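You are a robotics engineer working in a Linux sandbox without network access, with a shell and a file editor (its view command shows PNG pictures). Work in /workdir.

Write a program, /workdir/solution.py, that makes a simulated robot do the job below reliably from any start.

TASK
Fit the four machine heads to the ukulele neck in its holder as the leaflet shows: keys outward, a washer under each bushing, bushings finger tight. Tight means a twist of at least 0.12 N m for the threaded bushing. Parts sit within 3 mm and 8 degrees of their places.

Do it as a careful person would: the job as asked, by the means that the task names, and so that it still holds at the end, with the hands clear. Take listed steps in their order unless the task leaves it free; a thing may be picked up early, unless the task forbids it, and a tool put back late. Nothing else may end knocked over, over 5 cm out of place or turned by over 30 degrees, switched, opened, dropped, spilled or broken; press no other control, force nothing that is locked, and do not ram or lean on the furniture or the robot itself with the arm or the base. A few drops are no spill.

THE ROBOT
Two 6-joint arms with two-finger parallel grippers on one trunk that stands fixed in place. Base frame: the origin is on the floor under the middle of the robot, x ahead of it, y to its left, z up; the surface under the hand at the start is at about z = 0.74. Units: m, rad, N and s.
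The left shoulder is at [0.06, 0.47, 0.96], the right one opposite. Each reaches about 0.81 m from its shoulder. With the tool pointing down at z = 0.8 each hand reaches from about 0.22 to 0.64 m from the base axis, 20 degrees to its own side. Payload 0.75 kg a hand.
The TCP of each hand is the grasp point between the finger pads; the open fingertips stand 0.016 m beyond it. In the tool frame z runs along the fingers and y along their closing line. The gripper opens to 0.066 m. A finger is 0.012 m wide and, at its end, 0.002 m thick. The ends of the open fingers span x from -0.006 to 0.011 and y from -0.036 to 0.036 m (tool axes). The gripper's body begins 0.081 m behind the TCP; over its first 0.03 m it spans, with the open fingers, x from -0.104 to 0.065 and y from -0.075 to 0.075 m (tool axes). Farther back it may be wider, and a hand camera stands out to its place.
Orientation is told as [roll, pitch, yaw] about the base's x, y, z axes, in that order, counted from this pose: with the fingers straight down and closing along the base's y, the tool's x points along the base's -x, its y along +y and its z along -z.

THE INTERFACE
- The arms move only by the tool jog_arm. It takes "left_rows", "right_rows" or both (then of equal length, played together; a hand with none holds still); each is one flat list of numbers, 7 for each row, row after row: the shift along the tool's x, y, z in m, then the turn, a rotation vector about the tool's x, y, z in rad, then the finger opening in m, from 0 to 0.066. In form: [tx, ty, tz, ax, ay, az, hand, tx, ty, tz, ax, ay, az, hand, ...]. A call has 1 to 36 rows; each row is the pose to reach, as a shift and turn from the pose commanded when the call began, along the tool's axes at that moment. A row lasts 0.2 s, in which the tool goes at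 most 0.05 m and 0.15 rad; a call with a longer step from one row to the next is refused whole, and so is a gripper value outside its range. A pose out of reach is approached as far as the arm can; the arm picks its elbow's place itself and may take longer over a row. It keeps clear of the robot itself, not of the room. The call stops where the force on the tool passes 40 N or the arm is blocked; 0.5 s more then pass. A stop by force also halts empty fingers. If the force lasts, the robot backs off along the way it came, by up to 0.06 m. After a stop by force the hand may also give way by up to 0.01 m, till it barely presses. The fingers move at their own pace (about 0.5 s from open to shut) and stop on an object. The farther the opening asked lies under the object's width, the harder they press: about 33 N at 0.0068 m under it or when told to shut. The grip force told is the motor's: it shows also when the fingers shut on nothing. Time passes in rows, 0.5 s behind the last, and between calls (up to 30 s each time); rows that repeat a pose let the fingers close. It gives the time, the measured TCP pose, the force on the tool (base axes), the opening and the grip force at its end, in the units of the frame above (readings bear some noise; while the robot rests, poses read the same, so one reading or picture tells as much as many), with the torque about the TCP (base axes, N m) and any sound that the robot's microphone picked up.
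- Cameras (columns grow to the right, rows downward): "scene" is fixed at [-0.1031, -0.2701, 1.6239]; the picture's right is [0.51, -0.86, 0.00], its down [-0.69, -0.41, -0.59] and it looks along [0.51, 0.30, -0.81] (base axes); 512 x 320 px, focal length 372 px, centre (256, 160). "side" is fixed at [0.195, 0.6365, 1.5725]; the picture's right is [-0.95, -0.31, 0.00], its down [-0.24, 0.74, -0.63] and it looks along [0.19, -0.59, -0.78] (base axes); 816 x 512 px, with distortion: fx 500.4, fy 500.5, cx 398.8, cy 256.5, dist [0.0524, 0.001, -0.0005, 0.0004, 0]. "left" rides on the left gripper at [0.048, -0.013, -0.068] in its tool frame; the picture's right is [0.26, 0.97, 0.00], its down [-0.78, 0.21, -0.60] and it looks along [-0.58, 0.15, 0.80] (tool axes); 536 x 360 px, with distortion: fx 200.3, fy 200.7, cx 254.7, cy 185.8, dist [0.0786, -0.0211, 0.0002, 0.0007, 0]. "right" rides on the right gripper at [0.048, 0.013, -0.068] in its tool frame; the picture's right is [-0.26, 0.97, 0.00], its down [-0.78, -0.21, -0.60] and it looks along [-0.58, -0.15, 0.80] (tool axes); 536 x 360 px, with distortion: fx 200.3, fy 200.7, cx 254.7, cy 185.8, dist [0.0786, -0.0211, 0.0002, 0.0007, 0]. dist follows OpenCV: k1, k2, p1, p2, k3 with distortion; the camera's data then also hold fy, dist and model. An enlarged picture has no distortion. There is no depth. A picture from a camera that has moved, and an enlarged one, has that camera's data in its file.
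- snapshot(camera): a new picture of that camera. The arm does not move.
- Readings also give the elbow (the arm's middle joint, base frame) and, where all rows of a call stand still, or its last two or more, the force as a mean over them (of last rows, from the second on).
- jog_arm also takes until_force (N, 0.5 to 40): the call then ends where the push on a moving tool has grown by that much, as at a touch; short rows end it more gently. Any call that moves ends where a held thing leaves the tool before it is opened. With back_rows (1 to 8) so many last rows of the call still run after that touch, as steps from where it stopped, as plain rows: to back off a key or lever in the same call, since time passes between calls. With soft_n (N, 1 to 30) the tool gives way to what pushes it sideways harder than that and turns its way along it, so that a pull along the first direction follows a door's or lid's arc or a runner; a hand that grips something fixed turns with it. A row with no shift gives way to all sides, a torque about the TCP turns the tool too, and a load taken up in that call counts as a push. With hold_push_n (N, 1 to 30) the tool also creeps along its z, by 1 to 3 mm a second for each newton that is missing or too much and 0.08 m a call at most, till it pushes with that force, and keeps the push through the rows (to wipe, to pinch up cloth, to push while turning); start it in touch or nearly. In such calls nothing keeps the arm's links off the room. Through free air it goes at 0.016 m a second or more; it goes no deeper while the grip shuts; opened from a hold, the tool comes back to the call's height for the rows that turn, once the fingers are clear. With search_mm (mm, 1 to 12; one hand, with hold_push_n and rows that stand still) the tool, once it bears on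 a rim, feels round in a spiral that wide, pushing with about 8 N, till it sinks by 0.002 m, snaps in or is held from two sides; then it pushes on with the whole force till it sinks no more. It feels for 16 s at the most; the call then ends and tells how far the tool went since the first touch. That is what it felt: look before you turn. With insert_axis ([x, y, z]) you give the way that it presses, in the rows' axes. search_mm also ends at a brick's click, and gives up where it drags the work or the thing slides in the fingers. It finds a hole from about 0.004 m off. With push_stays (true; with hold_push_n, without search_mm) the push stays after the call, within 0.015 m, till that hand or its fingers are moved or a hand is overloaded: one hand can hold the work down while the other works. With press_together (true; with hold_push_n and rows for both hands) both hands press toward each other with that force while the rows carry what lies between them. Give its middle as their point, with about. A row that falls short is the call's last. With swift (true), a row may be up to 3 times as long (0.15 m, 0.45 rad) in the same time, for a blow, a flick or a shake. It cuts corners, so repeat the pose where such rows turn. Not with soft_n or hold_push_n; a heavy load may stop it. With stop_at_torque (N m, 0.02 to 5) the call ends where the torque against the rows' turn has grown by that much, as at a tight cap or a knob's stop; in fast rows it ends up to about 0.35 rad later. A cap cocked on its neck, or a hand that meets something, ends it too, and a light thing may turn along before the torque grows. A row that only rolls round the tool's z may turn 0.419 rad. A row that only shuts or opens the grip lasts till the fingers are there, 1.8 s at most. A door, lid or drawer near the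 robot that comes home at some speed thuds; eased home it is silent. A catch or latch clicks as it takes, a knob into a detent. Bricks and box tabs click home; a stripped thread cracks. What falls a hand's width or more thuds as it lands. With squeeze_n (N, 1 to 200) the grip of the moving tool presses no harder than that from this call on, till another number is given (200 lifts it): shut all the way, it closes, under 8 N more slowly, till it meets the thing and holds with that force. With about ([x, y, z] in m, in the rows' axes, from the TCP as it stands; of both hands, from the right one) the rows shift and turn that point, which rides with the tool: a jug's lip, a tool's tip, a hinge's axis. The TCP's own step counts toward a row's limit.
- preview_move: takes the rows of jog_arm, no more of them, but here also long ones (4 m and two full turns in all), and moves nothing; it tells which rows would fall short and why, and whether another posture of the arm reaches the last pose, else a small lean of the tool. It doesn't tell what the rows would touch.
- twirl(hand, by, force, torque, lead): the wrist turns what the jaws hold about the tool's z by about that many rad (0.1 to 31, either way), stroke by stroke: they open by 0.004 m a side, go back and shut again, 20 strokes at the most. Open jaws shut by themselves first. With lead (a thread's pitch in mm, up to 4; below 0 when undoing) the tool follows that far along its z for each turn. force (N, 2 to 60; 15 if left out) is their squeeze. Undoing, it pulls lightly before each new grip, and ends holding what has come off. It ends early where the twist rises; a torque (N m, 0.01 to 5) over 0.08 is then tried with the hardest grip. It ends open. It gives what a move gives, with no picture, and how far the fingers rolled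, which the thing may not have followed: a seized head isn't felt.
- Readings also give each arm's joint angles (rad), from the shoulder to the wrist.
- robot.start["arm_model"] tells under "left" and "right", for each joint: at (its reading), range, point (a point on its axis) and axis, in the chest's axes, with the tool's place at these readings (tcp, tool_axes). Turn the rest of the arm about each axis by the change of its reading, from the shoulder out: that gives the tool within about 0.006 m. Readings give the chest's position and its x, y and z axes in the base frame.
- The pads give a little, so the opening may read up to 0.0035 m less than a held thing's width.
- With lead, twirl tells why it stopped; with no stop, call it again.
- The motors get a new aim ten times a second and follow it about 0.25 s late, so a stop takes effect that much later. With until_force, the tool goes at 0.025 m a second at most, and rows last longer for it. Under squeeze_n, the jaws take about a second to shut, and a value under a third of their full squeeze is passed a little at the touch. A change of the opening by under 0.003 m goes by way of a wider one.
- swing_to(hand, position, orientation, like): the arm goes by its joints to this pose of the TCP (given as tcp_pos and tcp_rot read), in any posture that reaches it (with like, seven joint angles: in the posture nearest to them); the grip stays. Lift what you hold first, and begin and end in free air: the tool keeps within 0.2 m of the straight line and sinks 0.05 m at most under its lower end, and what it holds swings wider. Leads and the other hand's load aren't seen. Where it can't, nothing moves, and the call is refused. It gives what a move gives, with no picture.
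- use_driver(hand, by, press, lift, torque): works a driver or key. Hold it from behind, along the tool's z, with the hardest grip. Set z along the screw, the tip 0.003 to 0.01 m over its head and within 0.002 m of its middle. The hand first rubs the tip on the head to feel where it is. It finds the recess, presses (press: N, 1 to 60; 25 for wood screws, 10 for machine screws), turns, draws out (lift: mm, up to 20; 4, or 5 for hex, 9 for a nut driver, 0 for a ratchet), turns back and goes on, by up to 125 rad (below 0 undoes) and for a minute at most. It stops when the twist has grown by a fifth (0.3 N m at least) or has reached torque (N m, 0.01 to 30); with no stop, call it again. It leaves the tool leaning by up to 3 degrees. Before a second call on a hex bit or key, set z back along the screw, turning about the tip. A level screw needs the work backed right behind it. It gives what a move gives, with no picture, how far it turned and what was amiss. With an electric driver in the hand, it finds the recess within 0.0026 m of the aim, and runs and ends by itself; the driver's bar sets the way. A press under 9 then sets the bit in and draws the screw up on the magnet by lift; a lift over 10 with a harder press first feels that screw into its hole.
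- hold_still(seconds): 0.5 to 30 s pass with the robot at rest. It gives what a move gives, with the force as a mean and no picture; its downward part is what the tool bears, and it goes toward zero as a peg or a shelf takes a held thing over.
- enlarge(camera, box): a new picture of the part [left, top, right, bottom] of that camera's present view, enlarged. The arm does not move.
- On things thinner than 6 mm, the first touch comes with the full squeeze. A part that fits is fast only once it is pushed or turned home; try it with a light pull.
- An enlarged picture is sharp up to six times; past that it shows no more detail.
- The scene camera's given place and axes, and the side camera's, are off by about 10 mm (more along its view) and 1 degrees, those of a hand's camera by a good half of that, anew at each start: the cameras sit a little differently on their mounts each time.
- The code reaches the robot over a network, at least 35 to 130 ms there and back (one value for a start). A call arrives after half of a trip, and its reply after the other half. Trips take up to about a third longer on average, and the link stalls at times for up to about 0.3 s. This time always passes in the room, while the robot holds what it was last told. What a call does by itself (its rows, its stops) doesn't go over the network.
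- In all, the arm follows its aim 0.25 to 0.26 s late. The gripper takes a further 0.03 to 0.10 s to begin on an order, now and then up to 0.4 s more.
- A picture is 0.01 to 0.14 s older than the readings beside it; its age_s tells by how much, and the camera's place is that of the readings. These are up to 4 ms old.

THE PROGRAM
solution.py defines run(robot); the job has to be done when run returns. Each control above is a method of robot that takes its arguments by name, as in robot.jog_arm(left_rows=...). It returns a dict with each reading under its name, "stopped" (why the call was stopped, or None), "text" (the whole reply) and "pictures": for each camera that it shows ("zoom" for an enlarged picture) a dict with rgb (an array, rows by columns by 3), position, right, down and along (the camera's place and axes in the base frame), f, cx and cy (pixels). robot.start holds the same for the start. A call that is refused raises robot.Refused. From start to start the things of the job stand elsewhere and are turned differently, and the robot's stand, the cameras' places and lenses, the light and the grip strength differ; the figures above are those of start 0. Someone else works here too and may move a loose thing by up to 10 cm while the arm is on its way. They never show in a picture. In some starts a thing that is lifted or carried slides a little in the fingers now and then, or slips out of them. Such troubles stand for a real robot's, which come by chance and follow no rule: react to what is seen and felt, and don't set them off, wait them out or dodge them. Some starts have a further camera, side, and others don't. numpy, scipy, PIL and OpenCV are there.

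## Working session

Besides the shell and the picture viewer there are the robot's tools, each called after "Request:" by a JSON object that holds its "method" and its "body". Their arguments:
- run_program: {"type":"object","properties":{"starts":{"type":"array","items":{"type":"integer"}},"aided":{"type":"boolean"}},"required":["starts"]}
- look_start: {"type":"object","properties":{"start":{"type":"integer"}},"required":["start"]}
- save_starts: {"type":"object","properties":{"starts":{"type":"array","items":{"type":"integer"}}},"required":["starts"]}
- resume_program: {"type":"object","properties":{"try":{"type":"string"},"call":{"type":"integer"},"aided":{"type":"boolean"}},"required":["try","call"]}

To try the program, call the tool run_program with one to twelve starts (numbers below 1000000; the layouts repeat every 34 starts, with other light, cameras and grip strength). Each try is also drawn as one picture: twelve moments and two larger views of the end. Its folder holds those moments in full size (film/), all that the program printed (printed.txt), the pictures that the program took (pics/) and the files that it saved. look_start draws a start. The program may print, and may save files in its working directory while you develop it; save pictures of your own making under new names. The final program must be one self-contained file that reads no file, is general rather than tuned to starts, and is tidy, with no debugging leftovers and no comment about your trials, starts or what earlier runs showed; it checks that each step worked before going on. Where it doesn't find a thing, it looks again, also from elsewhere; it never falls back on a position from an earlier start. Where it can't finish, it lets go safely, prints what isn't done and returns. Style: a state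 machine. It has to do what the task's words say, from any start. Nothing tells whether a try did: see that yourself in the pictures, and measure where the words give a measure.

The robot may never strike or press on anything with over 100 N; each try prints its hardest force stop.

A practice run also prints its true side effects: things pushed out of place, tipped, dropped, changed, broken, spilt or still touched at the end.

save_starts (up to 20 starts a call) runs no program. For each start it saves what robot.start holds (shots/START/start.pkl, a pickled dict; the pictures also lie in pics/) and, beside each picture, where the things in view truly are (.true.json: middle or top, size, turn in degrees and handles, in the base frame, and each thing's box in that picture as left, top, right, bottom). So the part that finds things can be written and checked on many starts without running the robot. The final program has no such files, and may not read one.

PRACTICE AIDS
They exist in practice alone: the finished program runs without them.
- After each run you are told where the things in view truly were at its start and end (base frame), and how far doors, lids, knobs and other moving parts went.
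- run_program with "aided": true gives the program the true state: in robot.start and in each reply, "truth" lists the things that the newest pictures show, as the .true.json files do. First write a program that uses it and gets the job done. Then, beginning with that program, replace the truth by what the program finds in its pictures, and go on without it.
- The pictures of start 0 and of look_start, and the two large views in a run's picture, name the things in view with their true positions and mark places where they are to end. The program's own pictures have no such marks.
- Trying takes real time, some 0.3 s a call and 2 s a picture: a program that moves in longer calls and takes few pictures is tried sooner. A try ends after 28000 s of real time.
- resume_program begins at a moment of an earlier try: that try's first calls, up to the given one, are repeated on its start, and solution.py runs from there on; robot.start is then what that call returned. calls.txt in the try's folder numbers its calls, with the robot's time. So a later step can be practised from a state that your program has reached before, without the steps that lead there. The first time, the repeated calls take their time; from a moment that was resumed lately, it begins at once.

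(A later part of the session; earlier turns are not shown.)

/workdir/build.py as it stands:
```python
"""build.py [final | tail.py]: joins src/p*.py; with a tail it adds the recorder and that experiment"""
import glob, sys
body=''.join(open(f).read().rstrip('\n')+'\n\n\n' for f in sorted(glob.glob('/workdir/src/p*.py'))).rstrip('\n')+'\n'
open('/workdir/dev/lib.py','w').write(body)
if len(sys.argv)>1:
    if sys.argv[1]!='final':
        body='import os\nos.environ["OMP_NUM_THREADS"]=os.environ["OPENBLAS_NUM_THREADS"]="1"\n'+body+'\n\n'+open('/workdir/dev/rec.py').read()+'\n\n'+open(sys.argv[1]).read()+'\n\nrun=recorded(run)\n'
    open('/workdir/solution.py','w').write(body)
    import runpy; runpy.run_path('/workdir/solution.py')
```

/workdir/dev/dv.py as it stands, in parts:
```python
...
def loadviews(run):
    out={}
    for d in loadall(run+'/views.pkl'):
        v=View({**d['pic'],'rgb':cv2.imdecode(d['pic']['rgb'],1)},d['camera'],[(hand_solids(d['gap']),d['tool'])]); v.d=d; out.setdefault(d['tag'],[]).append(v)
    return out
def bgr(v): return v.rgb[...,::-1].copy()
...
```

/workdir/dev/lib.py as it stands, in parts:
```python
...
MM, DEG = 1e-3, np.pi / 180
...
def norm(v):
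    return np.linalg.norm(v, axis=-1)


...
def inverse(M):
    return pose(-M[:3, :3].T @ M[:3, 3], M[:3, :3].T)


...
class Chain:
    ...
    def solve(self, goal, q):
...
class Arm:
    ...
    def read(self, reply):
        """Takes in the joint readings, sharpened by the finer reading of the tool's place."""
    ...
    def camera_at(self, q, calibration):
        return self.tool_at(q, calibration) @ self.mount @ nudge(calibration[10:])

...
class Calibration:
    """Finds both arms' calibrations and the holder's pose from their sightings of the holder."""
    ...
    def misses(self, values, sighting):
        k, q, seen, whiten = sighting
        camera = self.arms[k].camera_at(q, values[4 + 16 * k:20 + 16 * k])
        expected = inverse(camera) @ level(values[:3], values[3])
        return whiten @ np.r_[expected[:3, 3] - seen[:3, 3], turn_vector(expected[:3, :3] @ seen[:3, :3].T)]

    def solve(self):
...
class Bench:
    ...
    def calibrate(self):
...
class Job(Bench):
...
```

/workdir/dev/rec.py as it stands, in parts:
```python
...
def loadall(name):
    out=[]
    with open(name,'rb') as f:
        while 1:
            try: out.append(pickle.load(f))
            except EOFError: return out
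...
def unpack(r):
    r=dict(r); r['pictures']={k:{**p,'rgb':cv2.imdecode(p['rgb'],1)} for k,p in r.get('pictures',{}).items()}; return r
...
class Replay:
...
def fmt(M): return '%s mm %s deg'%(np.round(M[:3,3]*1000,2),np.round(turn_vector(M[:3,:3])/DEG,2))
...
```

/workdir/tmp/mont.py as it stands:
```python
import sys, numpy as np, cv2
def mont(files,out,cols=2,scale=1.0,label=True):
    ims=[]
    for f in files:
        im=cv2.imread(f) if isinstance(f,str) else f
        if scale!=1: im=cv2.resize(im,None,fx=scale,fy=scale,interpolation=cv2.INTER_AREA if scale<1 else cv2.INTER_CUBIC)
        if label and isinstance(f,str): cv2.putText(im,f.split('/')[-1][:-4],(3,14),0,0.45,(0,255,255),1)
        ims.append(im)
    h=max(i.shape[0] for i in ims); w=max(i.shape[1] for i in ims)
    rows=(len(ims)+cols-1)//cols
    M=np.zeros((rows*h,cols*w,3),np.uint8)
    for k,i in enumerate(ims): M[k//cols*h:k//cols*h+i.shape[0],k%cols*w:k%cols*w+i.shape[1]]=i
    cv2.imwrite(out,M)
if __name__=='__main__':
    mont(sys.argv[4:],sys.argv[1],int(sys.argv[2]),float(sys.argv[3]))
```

Request:
{"method": "run_program", "body": {"starts": [0,2,3,4,5,12,15,16,41,42,47,52]}}

```text
start 0: the program ran to its end; ended at 115 s after 57 calls; force stops 0; side effects: none; picture: runs/028_start0/film.png
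truly, at the start (base frame, m): machine head middle [0.552, -0.104, 0.765], turned -102.0 degrees; machine head middle [0.383, 0.256, 0.765], turned 158.0 degrees; machine head middle [0.485, -0.185, 0.765], turned -84.0 degrees; machine head middle [0.467, -0.115, 0.765], turned -118.0 degrees; bass ukulele neck middle [0.294, 0.169, 0.754], turned -89.0 degrees; washer middle [0.265, -0.133, 0.759], turned -90.0 degrees; washer middle [0.265, -0.178, 0.759], turned -90.0 degrees; washer middle [0.265, -0.223, 0.759], turned -90.0 degrees; washer middle [0.265, -0.268, 0.759], turned -90.0 degrees; threaded bushing middle [0.534, -0.233, 0.747], turned 40.0 degrees; threaded bushing middle [0.553, -0.181, 0.747], turned 40.0 degrees; threaded bushing middle [0.208, -0.115, 0.747], turned -159.0 degrees; threaded bushing middle [0.382, -0.086, 0.747], turned -115.0 degrees; washer board middle [0.29, -0.2, 0.749], turned -90.0 degrees
truly, at the end (base frame, m): machine head middle [0.552, -0.104, 0.765], turned -102.0 degrees; machine head middle [0.383, 0.256, 0.765], turned 158.0 degrees; machine head middle [0.485, -0.185, 0.765], turned -84.0 degrees; machine head middle [0.467, -0.115, 0.765], turned -118.0 degrees; bass ukulele neck middle [0.294, 0.169, 0.754], turned -89.0 degrees; washer middle [0.265, -0.133, 0.759], turned -90.0 degrees; washer middle [0.265, -0.178, 0.759], turned -90.0 degrees; washer middle [0.265, -0.223, 0.759], turned -90.0 degrees; washer middle [0.265, -0.268, 0.759], turned -90.0 degrees; threaded bushing middle [0.534, -0.233, 0.747], turned 40.0 degrees; threaded bushing middle [0.553, -0.181, 0.747], turned 40.0 degrees; threaded bushing middle [0.208, -0.115, 0.747], turned -159.0 degrees; threaded bushing middle [0.382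, -0.086, 0.747], turned -115.0 degrees; control knob middle [0.28, 0.5, 0.758], turned -90.0 degrees; control knob middle [0.35, 0.5, 0.758], turned -90.0 degrees; switch tip middle [0.28, 0.57, 0.759], turned -90.0 degrees

start 2: the program ran to its end; ended at 116 s after 56 calls; force stops 0; side effects: none; picture: runs/028_start2/film.png
truly, at the start (base frame, m): machine head middle [0.451, -0.13, 0.765], turned 7.0 degrees; machine head middle [0.498, -0.22, 0.765], turned 65.0 degrees; machine head middle [0.562, -0.096, 0.765], turned 85.0 degrees; machine head middle [0.379, -0.238, 0.765], turned 92.0 degrees; bass ukulele neck middle [0.279, 0.185, 0.754], turned -80.0 degrees; washer middle [0.249, -0.141, 0.759], turned -93.0 degrees; washer middle [0.247, -0.186, 0.759], turned -93.0 degrees; washer middle [0.244, -0.231, 0.759], turned -93.0 degrees; washer middle [0.242, -0.276, 0.759], turned -93.0 degrees; threaded bushing middle [0.281, -0.273, 0.757], turned -123.0 degrees; threaded bushing middle [0.449, -0.315, 0.747], turned 50.0 degrees; threaded bushing middle [0.247, -0.076, 0.747], turned 57.0 degrees; threaded bushing middle [0.62, -0.233, 0.747], turned 100.0 degrees; washer board middle [0.27, -0.21, 0.749], turned -93.0 degrees; leaflet middle [0.7, 0.16, 0.873], turned -90.0 degrees
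truly, at the end (base frame, m): machine head middle [0.451, -0.13, 0.765], turned 7.0 degrees; machine head middle [0.498, -0.22, 0.765], turned 65.0 degrees; machine head middle [0.562, -0.096, 0.765], turned 85.0 degrees; machine head middle [0.379, -0.238, 0.765], turned 92.0 degrees; bass ukulele neck middle [0.279, 0.185, 0.754], turned -80.0 degrees; washer middle [0.249, -0.141, 0.759], turned -93.0 degrees; washer middle [0.247, -0.186, 0.759], turned -93.0 degrees; washer middle [0.244, -0.231, 0.759], turned -93.0 degrees; washer middle [0.242, -0.276, 0.759], turned -93.0 degrees; threaded bushing middle [0.281, -0.273, 0.757], turned -123.0 degrees; threaded bushing middle [0.449, -0.315, 0.747], turned 50.0 degrees; threaded bushing middle [0.247, -0.076, 0.747], turned 57.0 degrees; threaded bushing middle [0.62, -0.233, 0.747], turned 100.0 degrees; control knob middle [0.28, 0.5, 0.758], turned -90.0 degrees; control knob middle [0.35, 0.5, 0.758], turned -90.0 degrees; knob board middle [0.315, 0.535, 0.748], turned -90.0 degrees

start 3: the program ran to its end; ended at 108 s after 58 calls; force stops 0; side effects: none; picture: runs/028_start3/film.png
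truly, at the start (base frame, m): machine head middle [0.395, -0.065, 0.765], turned 102.0 degrees; machine head middle [0.56, -0.092, 0.765], turned 151.0 degrees; machine head middle [0.457, -0.135, 0.765], turned 111.0 degrees; machine head middle [0.419, -0.217, 0.765], turned 43.0 degrees; bass ukulele neck middle [0.267, 0.272, 0.754], turned -83.0 degrees; washer middle [0.265, -0.083, 0.759], turned -90.0 degrees; washer middle [0.265, -0.128, 0.759], turned -90.0 degrees; washer middle [0.265, -0.173, 0.759], turned -90.0 degrees; washer middle [0.265, -0.218, 0.759], turned -90.0 degrees; threaded bushing middle [0.391, -0.124, 0.749], turned -108.0 degrees; threaded bushing middle [0.503, -0.059, 0.747], turned -141.0 degrees; threaded bushing middle [0.21, -0.13, 0.747], turned -22.0 degrees; threaded bushing middle [0.498, -0.228, 0.747], turned 106.0 degrees; washer board middle [0.29, -0.15, 0.749], turned -90.0 degrees; leaflet middle [0.733, 0.086, 0.873], turned -98.0 degrees
truly, at the end (base frame, m): machine head middle [0.395, -0.065, 0.765], turned 102.0 degrees; machine head middle [0.56, -0.092, 0.765], turned 151.0 degrees; machine head middle [0.457, -0.135, 0.765], turned 111.0 degrees; machine head middle [0.419, -0.217, 0.765], turned 43.0 degrees; bass ukulele neck middle [0.267, 0.272, 0.754], turned -83.0 degrees; washer middle [0.265, -0.083, 0.759], turned -90.0 degrees; washer middle [0.265, -0.128, 0.759], turned -90.0 degrees; washer middle [0.265, -0.173, 0.759], turned -90.0 degrees; washer middle [0.265, -0.218, 0.759], turned -90.0 degrees; threaded bushing middle [0.391, -0.124, 0.749], turned -108.0 degrees; threaded bushing middle [0.503, -0.059, 0.747], turned -141.0 degrees; threaded bushing middle [0.21, -0.13, 0.747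], turned -22.0 degrees; threaded bushing middle [0.498, -0.228, 0.747], turned 106.0 degrees; control knob middle [0.28, 0.55, 0.758], turned -90.0 degrees; control knob middle [0.35, 0.55, 0.758], turned -90.0 degrees; knob board middle [0.315, 0.585, 0.748], turned -90.0 degrees

start 4: the program ran to its end; ended at 109 s after 57 calls; force stops 0; side effects: none; picture: runs/028_start4/film.png
truly, at the start (base frame, m): machine head middle [0.471, -0.087, 0.765], turned -32.0 degrees; machine head middle [0.652, -0.115, 0.765], turned -52.0 degrees; machine head middle [0.202, 0.054, 0.765], turned -176.0 degrees; machine head middle [0.551, -0.13, 0.765], turned 23.0 degrees; bass ukulele neck middle [0.309, 0.264, 0.754], turned -99.0 degrees; washer middle [0.265, -0.083, 0.759], turned -90.0 degrees; washer middle [0.265, -0.128, 0.759], turned -90.0 degrees; washer middle [0.265, -0.173, 0.759], turned -90.0 degrees; washer middle [0.265, -0.218, 0.759], turned -90.0 degrees; threaded bushing middle [0.248, 0.002, 0.747], turned 178.0 degrees; threaded bushing middle [0.432, -0.046, 0.747], turned 109.0 degrees; threaded bushing middle [0.397, -0.088, 0.747], turned 89.0 degrees; threaded bushing middle [0.335, -0.007, 0.747], turned 103.0 degrees; washer board middle [0.29, -0.15, 0.749], turned -90.0 degrees; leaflet middle [0.709, 0.209, 0.873], turned -106.0 degrees; control knob middle [0.35, 0.55, 0.758], turned -90.0 degrees
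truly, at the end (base frame, m): machine head middle [0.471, -0.087, 0.765], turned -32.0 degrees; machine head middle [0.652, -0.115, 0.765], turned -52.0 degrees; machine head middle [0.202, 0.054, 0.765], turned -176.0 degrees; machine head middle [0.551, -0.13, 0.765], turned 23.0 degrees; bass ukulele neck middle [0.309, 0.264, 0.754], turned -99.0 degrees; washer middle [0.265, -0.083, 0.759], turned -90.0 degrees; washer middle [0.265, -0.128, 0.759], turned -90.0 degrees; washer middle [0.265, -0.173, 0.759], turned -90.0 degrees; washer middle [0.265, -0.218, 0.759], turned -90.0 degrees; threaded bushing middle [0.248, 0.002, 0.747], turned 178.0 degrees; threaded bushing middle [0.432, -0.046, 0.747], turned 109.0 degrees; threaded bushing middle [0.397, -0.088, 0.747], turned 89.0 degrees; threaded bushing middle [0.335, -0.007, 0.747], turned 103.0 degrees; control knob middle [0.28, 0.55, 0.758], turned -90.0 degrees; control knob middle [0.35, 0.55, 0.758], turned -90.0 degrees; knob board middle [0.315, 0.585, 0.748], turned -90.0 degrees

start 5: the program ran to its end; ended at 93 s after 55 calls; force stops 0; side effects: none; picture: runs/028_start5/film.png
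truly, at the start (base frame, m): machine head middle [0.535, -0.098, 0.765], turned 104.0 degrees; machine head middle [0.615, -0.158, 0.765], turned 104.0 degrees; machine head middle [0.57, -0.268, 0.765], turned 161.0 degrees; machine head middle [0.692, -0.273, 0.765], turned -133.0 degrees; bass ukulele neck middle [0.393, 0.143, 0.754], turned -92.0 degrees; washer middle [0.365, -0.133, 0.759], turned -90.0 degrees; washer middle [0.365, -0.178, 0.759], turned -90.0 degrees; washer middle [0.365, -0.223, 0.759], turned -90.0 degrees; washer middle [0.365, -0.268, 0.759], turned -90.0 degrees; threaded bushing middle [0.512, -0.16, 0.747], turned -171.0 degrees; threaded bushing middle [0.625, -0.217, 0.747], turned -72.0 degrees; threaded bushing middle [0.678, -0.144, 0.747], turned -168.0 degrees; threaded bushing middle [0.298, -0.22, 0.747], turned -52.0 degrees; washer board middle [0.39, -0.2, 0.749], turned -90.0 degrees
truly, at the end (base frame, m): machine head middle [0.535, -0.098, 0.765], turned 104.0 degrees; machine head middle [0.615, -0.158, 0.765], turned 104.0 degrees; machine head middle [0.57, -0.268, 0.765], turned 161.0 degrees; machine head middle [0.692, -0.273, 0.765], turned -133.0 degrees; bass ukulele neck middle [0.393, 0.143, 0.754], turned -92.0 degrees; washer middle [0.365, -0.133, 0.759], turned -90.0 degrees; washer middle [0.365, -0.178, 0.759], turned -90.0 degrees; washer middle [0.365, -0.223, 0.759], turned -90.0 degrees; washer middle [0.365, -0.268, 0.759], turned -90.0 degrees; threaded bushing middle [0.512, -0.16, 0.747], turned -171.0 degrees; threaded bushing middle [0.625, -0.217, 0.747], turned -72.0 degrees; threaded bushing middle [0.678, -0.144, 0.747], turned -168.0 degrees; threaded bushing middle [0.298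, -0.22, 0.747], turned -52.0 degrees; control knob middle [0.38, 0.5, 0.758], turned -90.0 degrees; switch tip middle [0.38, 0.57, 0.759], turned -90.0 degrees; control knob middle [0.45, 0.5, 0.758], turned -90.0 degrees

start 12: the program ran to its end; ended at 103 s after 55 calls; force stops 0; side effects: none; picture: runs/028_start12/film.png
truly, at the start (base frame, m): machine head middle [0.451, -0.11, 0.765], turned 2.0 degrees; machine head middle [0.618, -0.002, 0.765], turned 69.0 degrees; machine head middle [0.484, -0.012, 0.765], turned -164.0 degrees; machine head middle [0.531, -0.08, 0.765], turned 99.0 degrees; bass ukulele neck middle [0.306, 0.3, 0.754], turned -90.0 degrees; washer middle [0.315, -0.033, 0.759], turned -90.0 degrees; washer middle [0.315, -0.078, 0.759], turned -90.0 degrees; washer middle [0.315, -0.123, 0.759], turned -90.0 degrees; washer middle [0.315, -0.168, 0.759], turned -90.0 degrees; threaded bushing middle [0.26, -0.141, 0.747], turned -137.0 degrees; threaded bushing middle [0.274, 0.046, 0.747], turned -18.0 degrees; threaded bushing middle [0.363, -0.205, 0.747], turned -106.0 degrees; threaded bushing middle [0.408, 0.072, 0.747], turned 93.0 degrees; washer board middle [0.34, -0.1, 0.749], turned -90.0 degrees
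truly, at the end (base frame, m): machine head middle [0.451, -0.11, 0.765], turned 2.0 degrees; machine head middle [0.618, -0.002, 0.765], turned 69.0 degrees; machine head middle [0.484, -0.012, 0.765], turned -164.0 degrees; machine head middle [0.531, -0.08, 0.765], turned 99.0 degrees; bass ukulele neck middle [0.306, 0.3, 0.754], turned -90.0 degrees; washer middle [0.315, -0.033, 0.759], turned -90.0 degrees; washer middle [0.315, -0.078, 0.759], turned -90.0 degrees; washer middle [0.315, -0.123, 0.759], turned -90.0 degrees; washer middle [0.315, -0.168, 0.759], turned -90.0 degrees; threaded bushing middle [0.26, -0.141, 0.747], turned -137.0 degrees; threaded bushing middle [0.274, 0.046, 0.747], turned -18.0 degrees; threaded bushing middle [0.363, -0.205, 0.747], turned -106.0 degrees; threaded bushing middle [0.408, 0.072, 0.747], turned 93.0 degrees; control knob middle [0.33, 0.6, 0.758], turned -90.0 degrees; control knob middle [0.4, 0.6, 0.758], turned -90.0 degrees; knob board middle [0.365, 0.635, 0.748], turned -90.0 degrees

start 15: the program ran to its end; ended at 99 s after 55 calls; force stops 0; side effects: none; picture: runs/028_start15/film.png
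truly, at the start (base frame, m): machine head middle [0.496, -0.059, 0.765], turned 126.0 degrees; machine head middle [0.617, -0.064, 0.765], turned -58.0 degrees; machine head middle [0.462, -0.164, 0.765], turned -64.0 degrees; machine head middle [0.595, -0.147, 0.765], turned 112.0 degrees; bass ukulele neck middle [0.347, 0.258, 0.754], turned -87.0 degrees; washer middle [0.315, -0.083, 0.759], turned -90.0 degrees; washer middle [0.315, -0.128, 0.759], turned -90.0 degrees; washer middle [0.315, -0.173, 0.759], turned -90.0 degrees; washer middle [0.315, -0.218, 0.759], turned -90.0 degrees; threaded bushing middle [0.545, -0.231, 0.747], turned -118.0 degrees; threaded bushing middle [0.423, -0.058, 0.747], turned -137.0 degrees; threaded bushing middle [0.471, -0.253, 0.747], turned -77.0 degrees; threaded bushing middle [0.425, -0.213, 0.747], turned 115.0 degrees; washer board middle [0.34, -0.15, 0.749], turned -90.0 degrees
truly, at the end (base frame, m): machine head middle [0.496, -0.059, 0.765], turned 126.0 degrees; machine head middle [0.617, -0.064, 0.765], turned -58.0 degrees; machine head middle [0.462, -0.164, 0.765], turned -64.0 degrees; machine head middle [0.595, -0.147, 0.765], turned 112.0 degrees; bass ukulele neck middle [0.347, 0.258, 0.754], turned -87.0 degrees; washer middle [0.315, -0.083, 0.759], turned -90.0 degrees; washer middle [0.315, -0.128, 0.759], turned -90.0 degrees; washer middle [0.315, -0.173, 0.759], turned -90.0 degrees; washer middle [0.315, -0.218, 0.759], turned -90.0 degrees; threaded bushing middle [0.545, -0.231, 0.747], turned -118.0 degrees; threaded bushing middle [0.423, -0.058, 0.747], turned -137.0 degrees; threaded bushing middle [0.471, -0.253, 0.747], turned -77.0 degrees; threaded bushing middle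 [0.425, -0.213, 0.747], turned 115.0 degrees; control knob middle [0.33, 0.55, 0.758], turned -90.0 degrees; control knob middle [0.4, 0.55, 0.758], turned -90.0 degrees; switch tip middle [0.33, 0.62, 0.759], turned -90.0 degrees

start 16: the program ran to its end; ended at 6 s after 7 calls; force stops 0; side effects: none; picture: runs/028_start16/film.png
truly, at the start (base frame, m): machine head middle [0.49, -0.242, 0.765], turned 25.0 degrees; machine head middle [0.507, -0.155, 0.765], turned -176.0 degrees; machine head middle [0.442, -0.32, 0.765], turned 130.0 degrees; machine head middle [0.7, -0.191, 0.765], turned 33.0 degrees; bass ukulele neck middle [0.347, 0.102, 0.754], turned -88.0 degrees; washer middle [0.315, -0.183, 0.759], turned -90.0 degrees; washer middle [0.315, -0.228, 0.759], turned -90.0 degrees; washer middle [0.315, -0.273, 0.759], turned -90.0 degrees; washer middle [0.315, -0.318, 0.759], turned -90.0 degrees; threaded bushing middle [0.253, -0.099, 0.747], turned 15.0 degrees; threaded bushing middle [0.742, -0.261, 0.747], turned 165.0 degrees; threaded bushing middle [0.508, -0.334, 0.747], turned 42.0 degrees; threaded bushing middle [0.432, -0.162, 0.747], turned 114.0 degrees; washer board middle [0.34, -0.25, 0.749], turned -90.0 degrees; leaflet middle [0.766, 0.077, 0.873], turned -92.0 degrees
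truly, at the end (base frame, m): machine head middle [0.49, -0.242, 0.765], turned 25.0 degrees; machine head middle [0.507, -0.155, 0.765], turned -176.0 degrees; machine head middle [0.442, -0.32, 0.765], turned 130.0 degrees; machine head middle [0.7, -0.191, 0.765], turned 33.0 degrees; bass ukulele neck middle [0.347, 0.102, 0.754], turned -88.0 degrees; washer middle [0.315, -0.183, 0.759], turned -90.0 degrees; washer middle [0.315, -0.228, 0.759], turned -90.0 degrees; washer middle [0.315, -0.273, 0.759], turned -90.0 degrees; washer middle [0.315, -0.318, 0.759], turned -90.0 degrees; threaded bushing middle [0.253, -0.099, 0.747], turned 15.0 degrees; threaded bushing middle [0.742, -0.261, 0.747], turned 165.0 degrees; threaded bushing middle [0.508, -0.334, 0.747], turned 42.0 degrees; threaded bushing middle [0.432, -0.162, 0.747], turned 114.0 degrees; washer board middle [0.34, -0.25, 0.749], turned -90.0 degrees; control knob middle [0.33, 0.45, 0.758], turned -90.0 degrees; control knob middle [0.4, 0.45, 0.758], turned -90.0 degrees
EXC Setback("the way is out of the left arm's reach")

start 41: the program ran to its end; ended at 107 s after 57 calls; force stops 0; side effects: none; picture: runs/028_start41/film.png
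truly, at the start (base frame, m): machine head middle [0.438, -0.044, 0.765], turned -106.0 degrees; machine head middle [0.616, -0.132, 0.765], turned 129.0 degrees; machine head middle [0.393, 0.011, 0.765], turned -94.0 degrees; machine head middle [0.477, -0.139, 0.765], turned -64.0 degrees; bass ukulele neck middle [0.285, 0.326, 0.754], turned -93.0 degrees; washer middle [0.24, -0.033, 0.759], turned -82.0 degrees; washer middle [0.246, -0.078, 0.759], turned -82.0 degrees; washer middle [0.252, -0.122, 0.759], turned -82.0 degrees; washer middle [0.259, -0.167, 0.759], turned -82.0 degrees; threaded bushing middle [0.364, 0.19, 0.747], turned 7.0 degrees; threaded bushing middle [0.304, 0.038, 0.747], turned -93.0 degrees; threaded bushing middle [0.495, 0.005, 0.747], turned 174.0 degrees; threaded bushing middle [0.414, -0.097, 0.747], turned -65.0 degrees; washer board middle [0.274, -0.096, 0.749], turned -82.0 degrees
truly, at the end (base frame, m): machine head middle [0.438, -0.044, 0.765], turned -106.0 degrees; machine head middle [0.616, -0.132, 0.765], turned 129.0 degrees; machine head middle [0.393, 0.011, 0.765], turned -94.0 degrees; machine head middle [0.477, -0.139, 0.765], turned -64.0 degrees; bass ukulele neck middle [0.285, 0.326, 0.754], turned -93.0 degrees; washer middle [0.24, -0.033, 0.759], turned -82.0 degrees; washer middle [0.246, -0.078, 0.759], turned -82.0 degrees; washer middle [0.252, -0.122, 0.759], turned -82.0 degrees; washer middle [0.259, -0.167, 0.759], turned -82.0 degrees; threaded bushing middle [0.364, 0.19, 0.747], turned 7.0 degrees; threaded bushing middle [0.304, 0.038, 0.747], turned -93.0 degrees; threaded bushing middle [0.495, 0.005, 0.747], turned 174.0 degrees; threaded bushing middle [0.414, -0.097,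 0.747], turned -65.0 degrees; control knob middle [0.28, 0.6, 0.758], turned -90.0 degrees; control knob middle [0.35, 0.6, 0.758], turned -90.0 degrees; knob board middle [0.315, 0.635, 0.748], turned -90.0 degrees

start 42: the program ran to its end; ended at 99 s after 55 calls; force stops 0; side effects: none; picture: runs/028_start42/film.png
truly, at the start (base frame, m): machine head middle [0.443, -0.037, 0.765], turned -131.0 degrees; machine head middle [0.628, -0.05, 0.765], turned -19.0 degrees; machine head middle [0.495, -0.131, 0.765], turned -56.0 degrees; machine head middle [0.512, -0.195, 0.765], turned 93.0 degrees; bass ukulele neck middle [0.33, 0.229, 0.754], turned -95.0 degrees; washer middle [0.31, -0.106, 0.759], turned -89.0 degrees; washer middle [0.311, -0.151, 0.759], turned -89.0 degrees; washer middle [0.311, -0.196, 0.759], turned -89.0 degrees; washer middle [0.312, -0.241, 0.759], turned -89.0 degrees; threaded bushing middle [0.61, -0.22, 0.747], turned -61.0 degrees; threaded bushing middle [0.564, -0.053, 0.747], turned -11.0 degrees; threaded bushing middle [0.528, -0.037, 0.747], turned 81.0 degrees; threaded bushing middle [0.423, -0.211, 0.747], turned 5.0 degrees; washer board middle [0.336, -0.173, 0.749], turned -89.0 degrees; leaflet middle [0.78, 0.092, 0.873], turned -86.0 degrees
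truly, at the end (base frame, m): machine head middle [0.443, -0.037, 0.765], turned -131.0 degrees; machine head middle [0.628, -0.05, 0.765], turned -19.0 degrees; machine head middle [0.495, -0.131, 0.765], turned -56.0 degrees; machine head middle [0.512, -0.195, 0.765], turned 93.0 degrees; bass ukulele neck middle [0.33, 0.229, 0.754], turned -95.0 degrees; washer middle [0.31, -0.106, 0.759], turned -89.0 degrees; washer middle [0.311, -0.151, 0.759], turned -89.0 degrees; washer middle [0.311, -0.196, 0.759], turned -89.0 degrees; washer middle [0.312, -0.241, 0.759], turned -89.0 degrees; threaded bushing middle [0.61, -0.22, 0.747], turned -61.0 degrees; threaded bushing middle [0.564, -0.053, 0.747], turned -11.0 degrees; threaded bushing middle [0.528, -0.037, 0.747], turned 81.0 degrees; threaded bushing middle [0.423, -0.211, 0.747], turned 5.0 degrees; control knob middle [0.33, 0.55, 0.758], turned -90.0 degrees; control knob middle [0.4, 0.55, 0.758], turned -90.0 degrees; knob board middle [0.365, 0.585, 0.748], turned -90.0 degrees

start 47: the program ran to its end; ended at 111 s after 56 calls; force stops 0; side effects: none; picture: runs/028_start47/film.png
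truly, at the start (base frame, m): machine head middle [0.413, -0.126, 0.765], turned -108.0 degrees; machine head middle [0.523, -0.104, 0.765], turned 126.0 degrees; machine head middle [0.613, -0.266, 0.765], turned -83.0 degrees; machine head middle [0.611, -0.188, 0.765], turned -63.0 degrees; bass ukulele neck middle [0.302, 0.153, 0.754], turned -91.0 degrees; washer middle [0.249, -0.117, 0.759], turned -86.0 degrees; washer middle [0.252, -0.162, 0.759], turned -86.0 degrees; washer middle [0.255, -0.207, 0.759], turned -86.0 degrees; washer middle [0.258, -0.252, 0.759], turned -86.0 degrees; threaded bushing middle [0.377, -0.076, 0.747], turned 73.0 degrees; threaded bushing middle [0.489, -0.201, 0.747], turned -27.0 degrees; threaded bushing middle [0.214, -0.039, 0.747], turned 137.0 degrees; threaded bushing middle [0.426, -0.261, 0.747], turned 91.0 degrees; washer board middle [0.279, -0.183, 0.749], turned -86.0 degrees; leaflet middle [0.661, 0.178, 0.873], turned -86.0 degrees
truly, at the end (base frame, m): machine head middle [0.413, -0.126, 0.765], turned -108.0 degrees; machine head middle [0.523, -0.104, 0.765], turned 126.0 degrees; machine head middle [0.613, -0.266, 0.765], turned -83.0 degrees; machine head middle [0.611, -0.188, 0.765], turned -63.0 degrees; bass ukulele neck middle [0.302, 0.153, 0.754], turned -91.0 degrees; washer middle [0.249, -0.117, 0.759], turned -86.0 degrees; washer middle [0.252, -0.162, 0.759], turned -86.0 degrees; washer middle [0.255, -0.207, 0.759], turned -86.0 degrees; washer middle [0.258, -0.252, 0.759], turned -86.0 degrees; threaded bushing middle [0.377, -0.076, 0.747], turned 73.0 degrees; threaded bushing middle [0.489, -0.201, 0.747], turned -27.0 degrees; threaded bushing middle [0.214, -0.039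, 0.747], turned 137.0 degrees; threaded bushing middle [0.426, -0.261, 0.747], turned 91.0 degrees; control knob middle [0.28, 0.5, 0.758], turned -90.0 degrees; control knob middle [0.35, 0.5, 0.758], turned -90.0 degrees; switch tip middle [0.28, 0.57, 0.759], turned -90.0 degrees

start 52: the program ran to its end; ended at 96 s after 55 calls; force stops 0; side effects: none; picture: runs/028_start52/film.png
truly, at the start (base frame, m): machine head middle [0.524, -0.194, 0.765], turned 118.0 degrees; machine head middle [0.615, -0.108, 0.765], turned -10.0 degrees; machine head middle [0.568, -0.006, 0.765], turned -78.0 degrees; machine head middle [0.447, -0.129, 0.765], turned 153.0 degrees; bass ukulele neck middle [0.331, 0.296, 0.754], turned -82.0 degrees; washer middle [0.296, -0.028, 0.759], turned -80.0 degrees; washer middle [0.304, -0.072, 0.759], turned -80.0 degrees; washer middle [0.312, -0.117, 0.759], turned -80.0 degrees; washer middle [0.319, -0.161, 0.759], turned -80.0 degrees; threaded bushing middle [0.45, -0.02, 0.747], turned -108.0 degrees; threaded bushing middle [0.566, -0.059, 0.747], turned 118.0 degrees; threaded bushing middle [0.461, -0.06, 0.747], turned 144.0 degrees; threaded bushing middle [0.261, 0.041, 0.747], turned -83.0 degrees; washer board middle [0.333, -0.09, 0.749], turned -80.0 degrees; leaflet middle [0.742, 0.158, 0.873], turned -87.0 degrees
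truly, at the end (base frame, m): machine head middle [0.524, -0.194, 0.765], turned 118.0 degrees; machine head middle [0.615, -0.108, 0.765], turned -10.0 degrees; machine head middle [0.568, -0.006, 0.765], turned -78.0 degrees; machine head middle [0.447, -0.129, 0.765], turned 153.0 degrees; bass ukulele neck middle [0.331, 0.296, 0.754], turned -82.0 degrees; washer middle [0.296, -0.028, 0.759], turned -80.0 degrees; washer middle [0.304, -0.072, 0.759], turned -80.0 degrees; washer middle [0.312, -0.117, 0.759], turned -80.0 degrees; washer middle [0.319, -0.161, 0.759], turned -80.0 degrees; threaded bushing middle [0.45, -0.02, 0.747], turned -108.0 degrees; threaded bushing middle [0.566, -0.059, 0.747], turned 118.0 degrees; threaded bushing middle [0.461, -0.06, 0.747], turned 144.0 degrees; threaded bushing middle [0.261, 0.041, 0.747], turned -83.0 degrees; control knob middle [0.33, 0.6, 0.758], turned -90.0 degrees; control knob middle [0.4, 0.6, 0.758], turned -90.0 degrees; knob board middle [0.365, 0.635, 0.748], turned -90.0 degrees
```

```bash
cd /workdir && grep -h -E "holder|leaflet|chi|no vant" runs/028_*/log.txt | cut -c1-200; tail -15 runs/028_start16/log.txt | cut -c1-150; grep tile runs/028_start0/log.txt
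```

```text
[4] holder 0.92 0.69 [445.8   25.55 744.47] mm [ -0.66   0.45 -88.58] deg
[5] leaflet 0.95 1.1 [609.79 199.03 739.97] mm [   0.4    -0.3  -103.47] deg
[33] chi [2.8, 4.5, 5.3, 2.2, 2.3, 3.9, 5.1, 7.3, 3.7, 2.1, 2.5, 2.6, 3.6] [453.84  18.7  739.81] mm [  0.     0.   -90.34] deg [617.11 187.62 739.13] mm [   0.      0.   -105.13] deg
[4] holder 0.84 0.57 [483.22  77.46 742.55] mm [ -6.62  -2.23 -93.7 ] deg
[5] leaflet 0.83 1.23 [663.1  227.78 744.79] mm [  1.15   0.35 -86.63] deg
[32] chi [12.2, 5.9, 9.0, 10.8, 2.7, 18.9, 15.0, 4.9, 2.3, 3.5, 0.9, 3.2, 3.7] [499.1  130.31 739.84] mm [  0.     0.   -89.15] deg [643.   263.46 738.71] mm [  0.     0.   -80.73] deg
[4] holder 0.86 0.64 [509.33  90.28 737.26] mm [ -0.47   3.29 -92.11] deg
[5] leaflet 0.86 1.47 [734.66 106.49 739.87] mm [ -0.58  -0.24 -91.46] deg
[32] chi [5.8, 3.6, 6.6, 8.4, 1.7, 12.6, 5.3, 3.4, 2.8, 1.1, 3.5, 2.6, 3.1] [510.49  62.83 740.82] mm [  0.     0.   -91.21] deg [717.74  97.79 739.85] mm [  0.     0.   -90.36] deg
[4] holder 0.47 0.5 [503.91 -52.08 753.57] mm [  3.03  -2.43 -94.67] deg
[7] holder 0.39 0.46 [492.29 -44.4  753.36] mm [  4.72  -1.99 -94.27] deg
    calibration = self.find_holder()
  File "solution.py", line 1126, in find_holder
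[4] holder 0.89 0.66 [441.08   8.51 735.86] mm [ -3.78   0.14 -92.23] deg
[5] leaflet 0.87 1.23 [622.49 153.99 738.69] mm [ -0.24  -0.76 -94.36] deg
[32] chi [7.2, 6.4, 7.8, 5.7, 5.0, 12.3, 6.9, 7.6, 2.6, 6.9, 5.9, 2.7, 3.9] [451.31  19.65 736.62] mm [  0.    0.  -90.3] deg [608.65 158.57 736.73] mm [  0.     0.   -91.56] deg
[4] holder 0.88 0.65 [469.52  87.83 747.15] mm [  3.63  -0.02 -90.23] deg
[5] leaflet 0.96 1.45 [640.75 103.71 740.74] mm [  0.61  -0.51 -97.18] deg
[35] chi [4.2, 3.9, 5.5, 2.5, 2.7, 4.4, 5.2, 6.1, 3.2, 6.1, 3.4, 7.3, 7.6] [458.2   62.91 740.12] mm [  0.     0.   -90.56] deg [646.35  89.67 739.92] mm [  0.     0.   -98.33] deg
[4] holder 0.75 0.66 [489.59  54.23 746.49] mm [  5.9   -4.17 -91.56] deg
[5] leaflet 0.85 1.11 [609.11 217.18 738.38] mm [   0.25    0.09 -105.53] deg
[33] chi [10.2, 5.5, 14.4, 15.1, 9.1, 9.5, 12.2, 8.8, 7.5, 7.7, 10.7, 9.9, 6.8] [451.24  70.91 741.8 ] mm [  0.    0.  -89.3] deg [614.68 239.37 743.25] mm [   0.      0.   -104.52] deg
[4] holder 0.78 0.57 [420.67 130.65 735.29] mm [ -5.34   2.72 -85.5 ] deg
[5] leaflet 0.82 1.37 [611.97 188.87 743.54] mm [  1.14   0.48 -91.73] deg
[34] chi [8.3, 4.9, 9.7, 7.6, 4.0, 11.1, 10.8, 4.9, 2.0, 4.5, 3.2, 6.8, 3.3] [456.94 119.92 739.48] mm [  0.    0.  -90.5] deg [612.39 158.44 738.35] mm [  0.     0.   -95.55] deg
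[4] holder 0.94 0.66 [503.24  56.11 738.77] mm [ -2.33  -1.32 -91.13] deg
[5] leaflet 0.83 1.53 [694.27  80.88 740.12] mm [ -0.05  -0.75 -88.48] deg
[32] chi [3.4, 2.6, 3.2, 5.5, 3.0, 6.0, 3.5, 3.8, 12.6, 2.2, 3.2, 3.9, 5.3] [502.56  71.93 740.67] mm [  0.     0.   -89.98] deg [688.48  87.1  740.82] mm [  0.     0.   -86.81] deg
[4] holder 0.82 0.65 [472.57  35.85 728.45] mm [  2.27   1.37 -89.02] deg
[5] leaflet 0.83 1.26 [580.09 175.47 739.03] mm [  0.61  -0.73 -85.31] deg
[32] chi [5.3, 7.3, 2.2, 2.9, 5.0, 5.1, 4.3, 7.2, 3.1, 3.7, 3.7, 3.9, 7.0] [463.03  17.42 740.11] mm [  0.     0.   -90.38] deg [580.48 167.54 741.08] mm [  0.     0.   -87.15] deg
[4] holder 0.78 0.57 [550.02   2.99 740.08] mm [ -1.03  -0.85 -90.83] deg
[5] leaflet 0.74 1.47 [692.91 108.88 740.34] mm [ -0.33  -1.08 -88.29] deg
[32] chi [3.3, 2.6, 4.2, 2.3, 2.1, 3.2, 4.2, 4.3, 8.2, 6.6, 5.1, 6.2, 7.5] [555.    25.33 741.68] mm [  0.     0.   -89.39] deg [694.54 127.44 741.89] mm [  0.     0.   -86.62] deg
[4] holder 0.81 0.66 [499.69 109.77 741.54] mm [ -1.61   0.43 -92.19] deg
[5] leaflet 0.91 1.23 [654.37 142.1  741.94] mm [ -0.68  -1.08 -90.84] deg
[32] chi [9.5, 6.0, 4.6, 4.2, 6.9, 4.6, 9.4, 4.5, 7.6, 2.8, 1.4, 3.2, 3.0] [507.42 126.82 741.22] mm [  0.     0.   -89.44] deg [650.07 163.34 740.52] mm [  0.     0.   -87.82] deg
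         ~^^^^^^
  File "solution.py", line 1443, in run
    job=Job(robot); job.calibrate()
                    ~~~~~~~~~~~~~^^
  File "solution.py", line 1143, in calibrate
    calibration = self.find_holder()
  File "solution.py", line 1126, in find_holder
    arm.move(vantage(arm, np.array([x, y, TABLE]), 0.35, -0.2, 10 * DEG, 21 * DEG), opening=WIDE)
    ~~~~~~~~^^^^^^^^^^^^^^^^^^^^^^^^^^^^^^^^^^^^^^^^^^^^^^^^^^^^^^^^^^^^^^^^^^^^^^^^^^^^^^^^^^^^^
  File "solution.py", line 719, in move
    joints = self.path(goals, pace)
  File "solution.py", line 714, in path
    raise Setback(f"the way is out of the {self.side} arm's reach")
<run_path>.Setback: the way is out of the left arm's reach
[7] end; real 8 cpu 1
[35] tile [ 0.28 -0.26  0.74] right [ 0.23 -0.22  1.05] 83.0
[38] tile [ 0.48 -0.26  0.74] right [ 0.43 -0.21  1.05] 86.1
[40] tile [ 0.68 -0.26  0.74] right [ 0.55 -0.23  1.03] 88.8
[42] tile [0.68 0.   0.74] right [ 0.47 -0.04  0.98] 92.0
[44] tile [0.48 0.   0.74] right [ 0.38 -0.05  1.04] 95.5
[46] tile [0.28 0.   0.74] right [0.22 0.04 1.05] 99.5
[50] tile [0.28 0.26 0.74] left [0.23 0.22 1.05] 106.1
[53] tile [0.48 0.26 0.74] left [0.43 0.22 1.05] 109.2
[55] tile [0.68 0.26 0.74] left [0.54 0.23 1.03] 111.9
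```

```bash
cd /workdir && cat > tmp/s6.py <<'E'
exec(open('dev/dv.py').read())
V=loadviews('runs/028_start3'); ims=[bgr(v) for v in V['wide']+V['tile']]
print([round(v.f) for v in V['tile']])
while len(ims)%3: ims.append(ims[0]*0)
cv2.imwrite('tmp/a.png',np.vstack([np.hstack([cv2.resize(j,(536,360)) for j in ims[i:i+3]]) for i in range(0,len(ims),3)]))
E
python3 tmp/s6.py
```

```text
[334, 324, 279, 274, 333, 280, 304, 328, 280]
```

View /workdir/tmp/a.png

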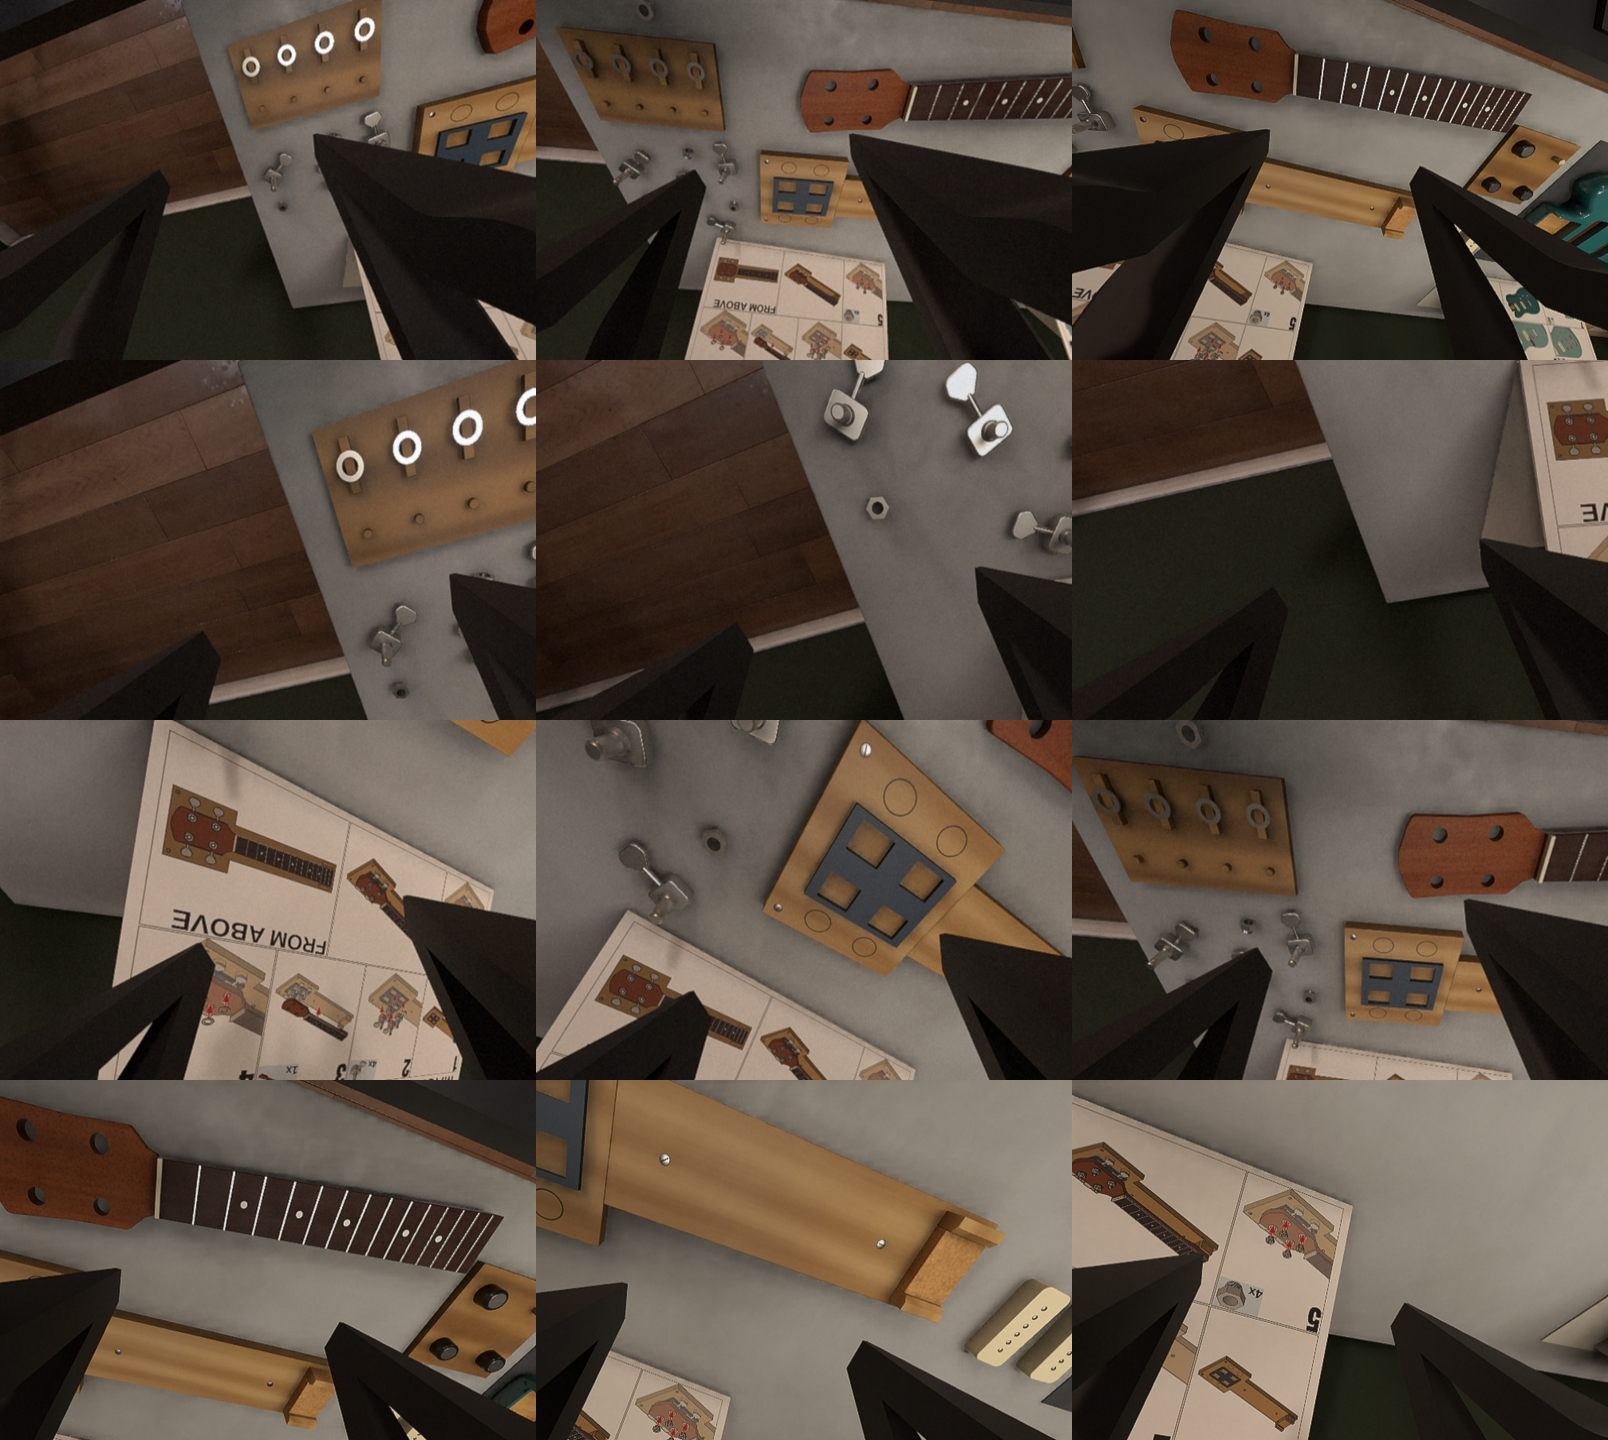

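```bash
cd /workdir && cat > tmp/s7.py <<'E'
exec(open('dev/dv.py').read())
import io,contextlib
L=loadall('runs/028_start16/rec.pkl'); ims=[unpack(r)['pictures']['zoom']['rgb'][...,::-1] for n,k,r in L if n=='enlarge']
cv2.imwrite('tmp/a.png',np.vstack([np.hstack(ims[:2]),np.hstack(ims[2:4])]))
cals={}
for s in (0,4,12,41,2):
    r=Replay('runs/028_start%d'%s); job=Job(r); keepc=[]
    o=Calibration.solve
    def sv(self): keepc[:]=[self]; o(self)
    Calibration.solve=sv
    with contextlib.redirect_stdout(io.StringIO()): job.calibrate()
    Calibration.solve=o; c=keepc[0]; cals[s]=(c.values,c.sightings,c.first,[(a.mount) for a in c.arms])
    print(s); 
    for _ in range(3): c.solve()
    for sg in c.sightings:
        k,q,seen,w=sg; cam=c.arms[k].camera_at(q,c.arms[k].calibration); M=cam@seen
        print('  ',k,round(norm(c.misses(c.values,sg)),1),fmt(inverse(c.holder)@M))
    for a in c.arms: print(a.calibration[:10]/DEG,a.calibration[10:13]*1000,a.calibration[13:]/DEG)
E
python3 tmp/s7.py 2>&1 | cut -c1-130 | sed -n '1,48p'
```

```text
0
   0 2.8 [ 0.24 -0.02 -0.19] mm [ 0.02 -0.07 -0.05] deg
   0 4.5 [-0.29 -0.06  0.39] mm [-0.17  0.   -0.  ] deg
   0 5.3 [-0.11  0.06 -0.47] mm [-0.25 -0.28 -0.02] deg
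   0 2.2 [ 0.19 -0.   -0.13] mm [ 0.01 -0.06 -0.02] deg
   0 2.3 [ 0.21 -0.01 -0.19] mm [0.01 0.   0.03] deg
   0 3.9 [-0.07 -0.43  0.33] mm [-0.01 -0.06  0.03] deg
   0 5.1 [-0.14  0.07  0.31] mm [-0.27  0.27 -0.01] deg
   1 7.3 [ 0.11 -0.42  0.38] mm [-0.34 -0.19 -0.03] deg
   1 3.7 [ 0.02  0.04 -0.12] mm [-0.18  0.16 -0.09] deg
   1 2.1 [0.03 0.19 0.02] mm [0.02 0.06 0.01] deg
   1 2.5 [-0.01  0.06 -0.1 ] mm [-0.05  0.12 -0.02] deg
   1 2.6 [ 0.2  -0.02  0.03] mm [0.09 0.04 0.03] deg
   1 3.6 [-0.22 -0.12 -0.02] mm [-0.21  0.02  0.02] deg
[ 0.59  0.36 -0.2  -1.04 -0.04 -0.96  0.47 -0.01 -0.06  0.22] [-1.79  0.29  9.48] [ 0.26 -0.49 -0.3 ]
[-0.63  0.65 -0.32  0.71  1.7   1.54  0.62  0.35  0.47  0.42] [ 4.55 -1.72  7.03] [-0.48  0.13  0.13]
4
   0 10.2 [ 0.34 -0.6  -0.27] mm [ 0.33  0.18 -0.05] deg
   0 5.5 [-0.08  0.27  0.31] mm [0.16 0.14 0.06] deg
   0 14.4 [-0.95  0.34  0.21] mm [0.38 0.56 0.23] deg
   0 15.1 [-0.19  1.37  1.14] mm [0.17 0.29 0.03] deg
   0 9.1 [ 0.6  -0.1  -0.37] mm [ 0.13  0.25 -0.1 ] deg
   0 9.5 [-0.17 -0.64 -0.22] mm [ 0.13  0.26 -0.1 ] deg
   0 12.2 [-0.49  0.34 -0.28] mm [0.34 0.57 0.15] deg
   1 8.8 [ 0.44 -0.57  0.71] mm [-0.48 -0.21 -0.12] deg
   1 7.5 [-0.18 -0.16  0.53] mm [-0.27  0.1  -0.06] deg
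   1 7.7 [-0.04 -0.06  0.14] mm [-0.37 -0.04 -0.11] deg
   1 10.7 [ 0.22  0.16 -0.14] mm [-0.05  0.55 -0.03] deg
   1 9.9 [ 0.1  -0.18 -0.39] mm [ 0.02  0.41 -0.07] deg
   1 6.8 [-0.32 -0.19 -0.34] mm [-0.37 -0.1   0.14] deg
[-2.39 -0.16  0.03  5.31  3.54 -0.86  0.41  1.75 -0.12 -0.12] [ 5.59 -4.15 -9.85] [ 0.27 -0.21 -0.18]
[ 1.58  0.16  0.03 -4.01 -0.21  0.13 -0.68  0.91  1.41  0.3 ] [-0.53 -6.45 -6.96] [ 0.19 -0.48 -0.34]
12
   0 12.2 [-0.24  0.48  0.93] mm [-0.28 -0.31  0.  ] deg
   0 5.9 [-0.39  0.33 -0.12] mm [-0.15 -0.06 -0.04] deg
   0 9.0 [ 0.18 -0.05 -0.22] mm [-0.45 -0.78 -0.05] deg
   0 10.8 [ 0.19 -0.72  0.08] mm [-0.03 -0.35 -0.19] deg
   0 2.7 [-0.   -0.16  0.02] mm [-0.07 -0.04  0.07] deg
   0 18.9 [ 1.72 -1.4   0.16] mm [-0.46 -0.51  0.05] deg
   0 15.0 [ 0.41 -0.17 -0.22] mm [-0.22 -0.94 -0.17] deg
   1 4.9 [ 0.16 -0.5   0.36] mm [-0.1  -0.06  0.11] deg
   1 2.3 [ 0.12  0.26 -0.08] mm [ 0.03 -0.06 -0.04] deg
   1 3.5 [-0.07  0.02  0.21] mm [-0.14  0.05  0.04] deg
   1 0.9 [ 0.03 -0.    0.01] mm [-0.    0.04  0.02] deg
   1 3.2 [ 0.   -0.12 -0.08] mm [-0.08  0.05 -0.09] deg
   1 3.7 [-0.12  0.13 -0.19] mm [0.12 0.03 0.05] deg
[ 0.66  0.42  0.58 -5.43  3.39  5.09  0.46  1.16 -1.64 -2.76] [ 2.6  -3.81 10.82] [ 0.2   0.3  -0.06]
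[ 0.67  0.54 -0.79  0.88 -0.29 -0.41  0.03  0.26  0.71  0.74] [-6.08 -5.81 -6.19] [-0.24  0.12  0.14]
```

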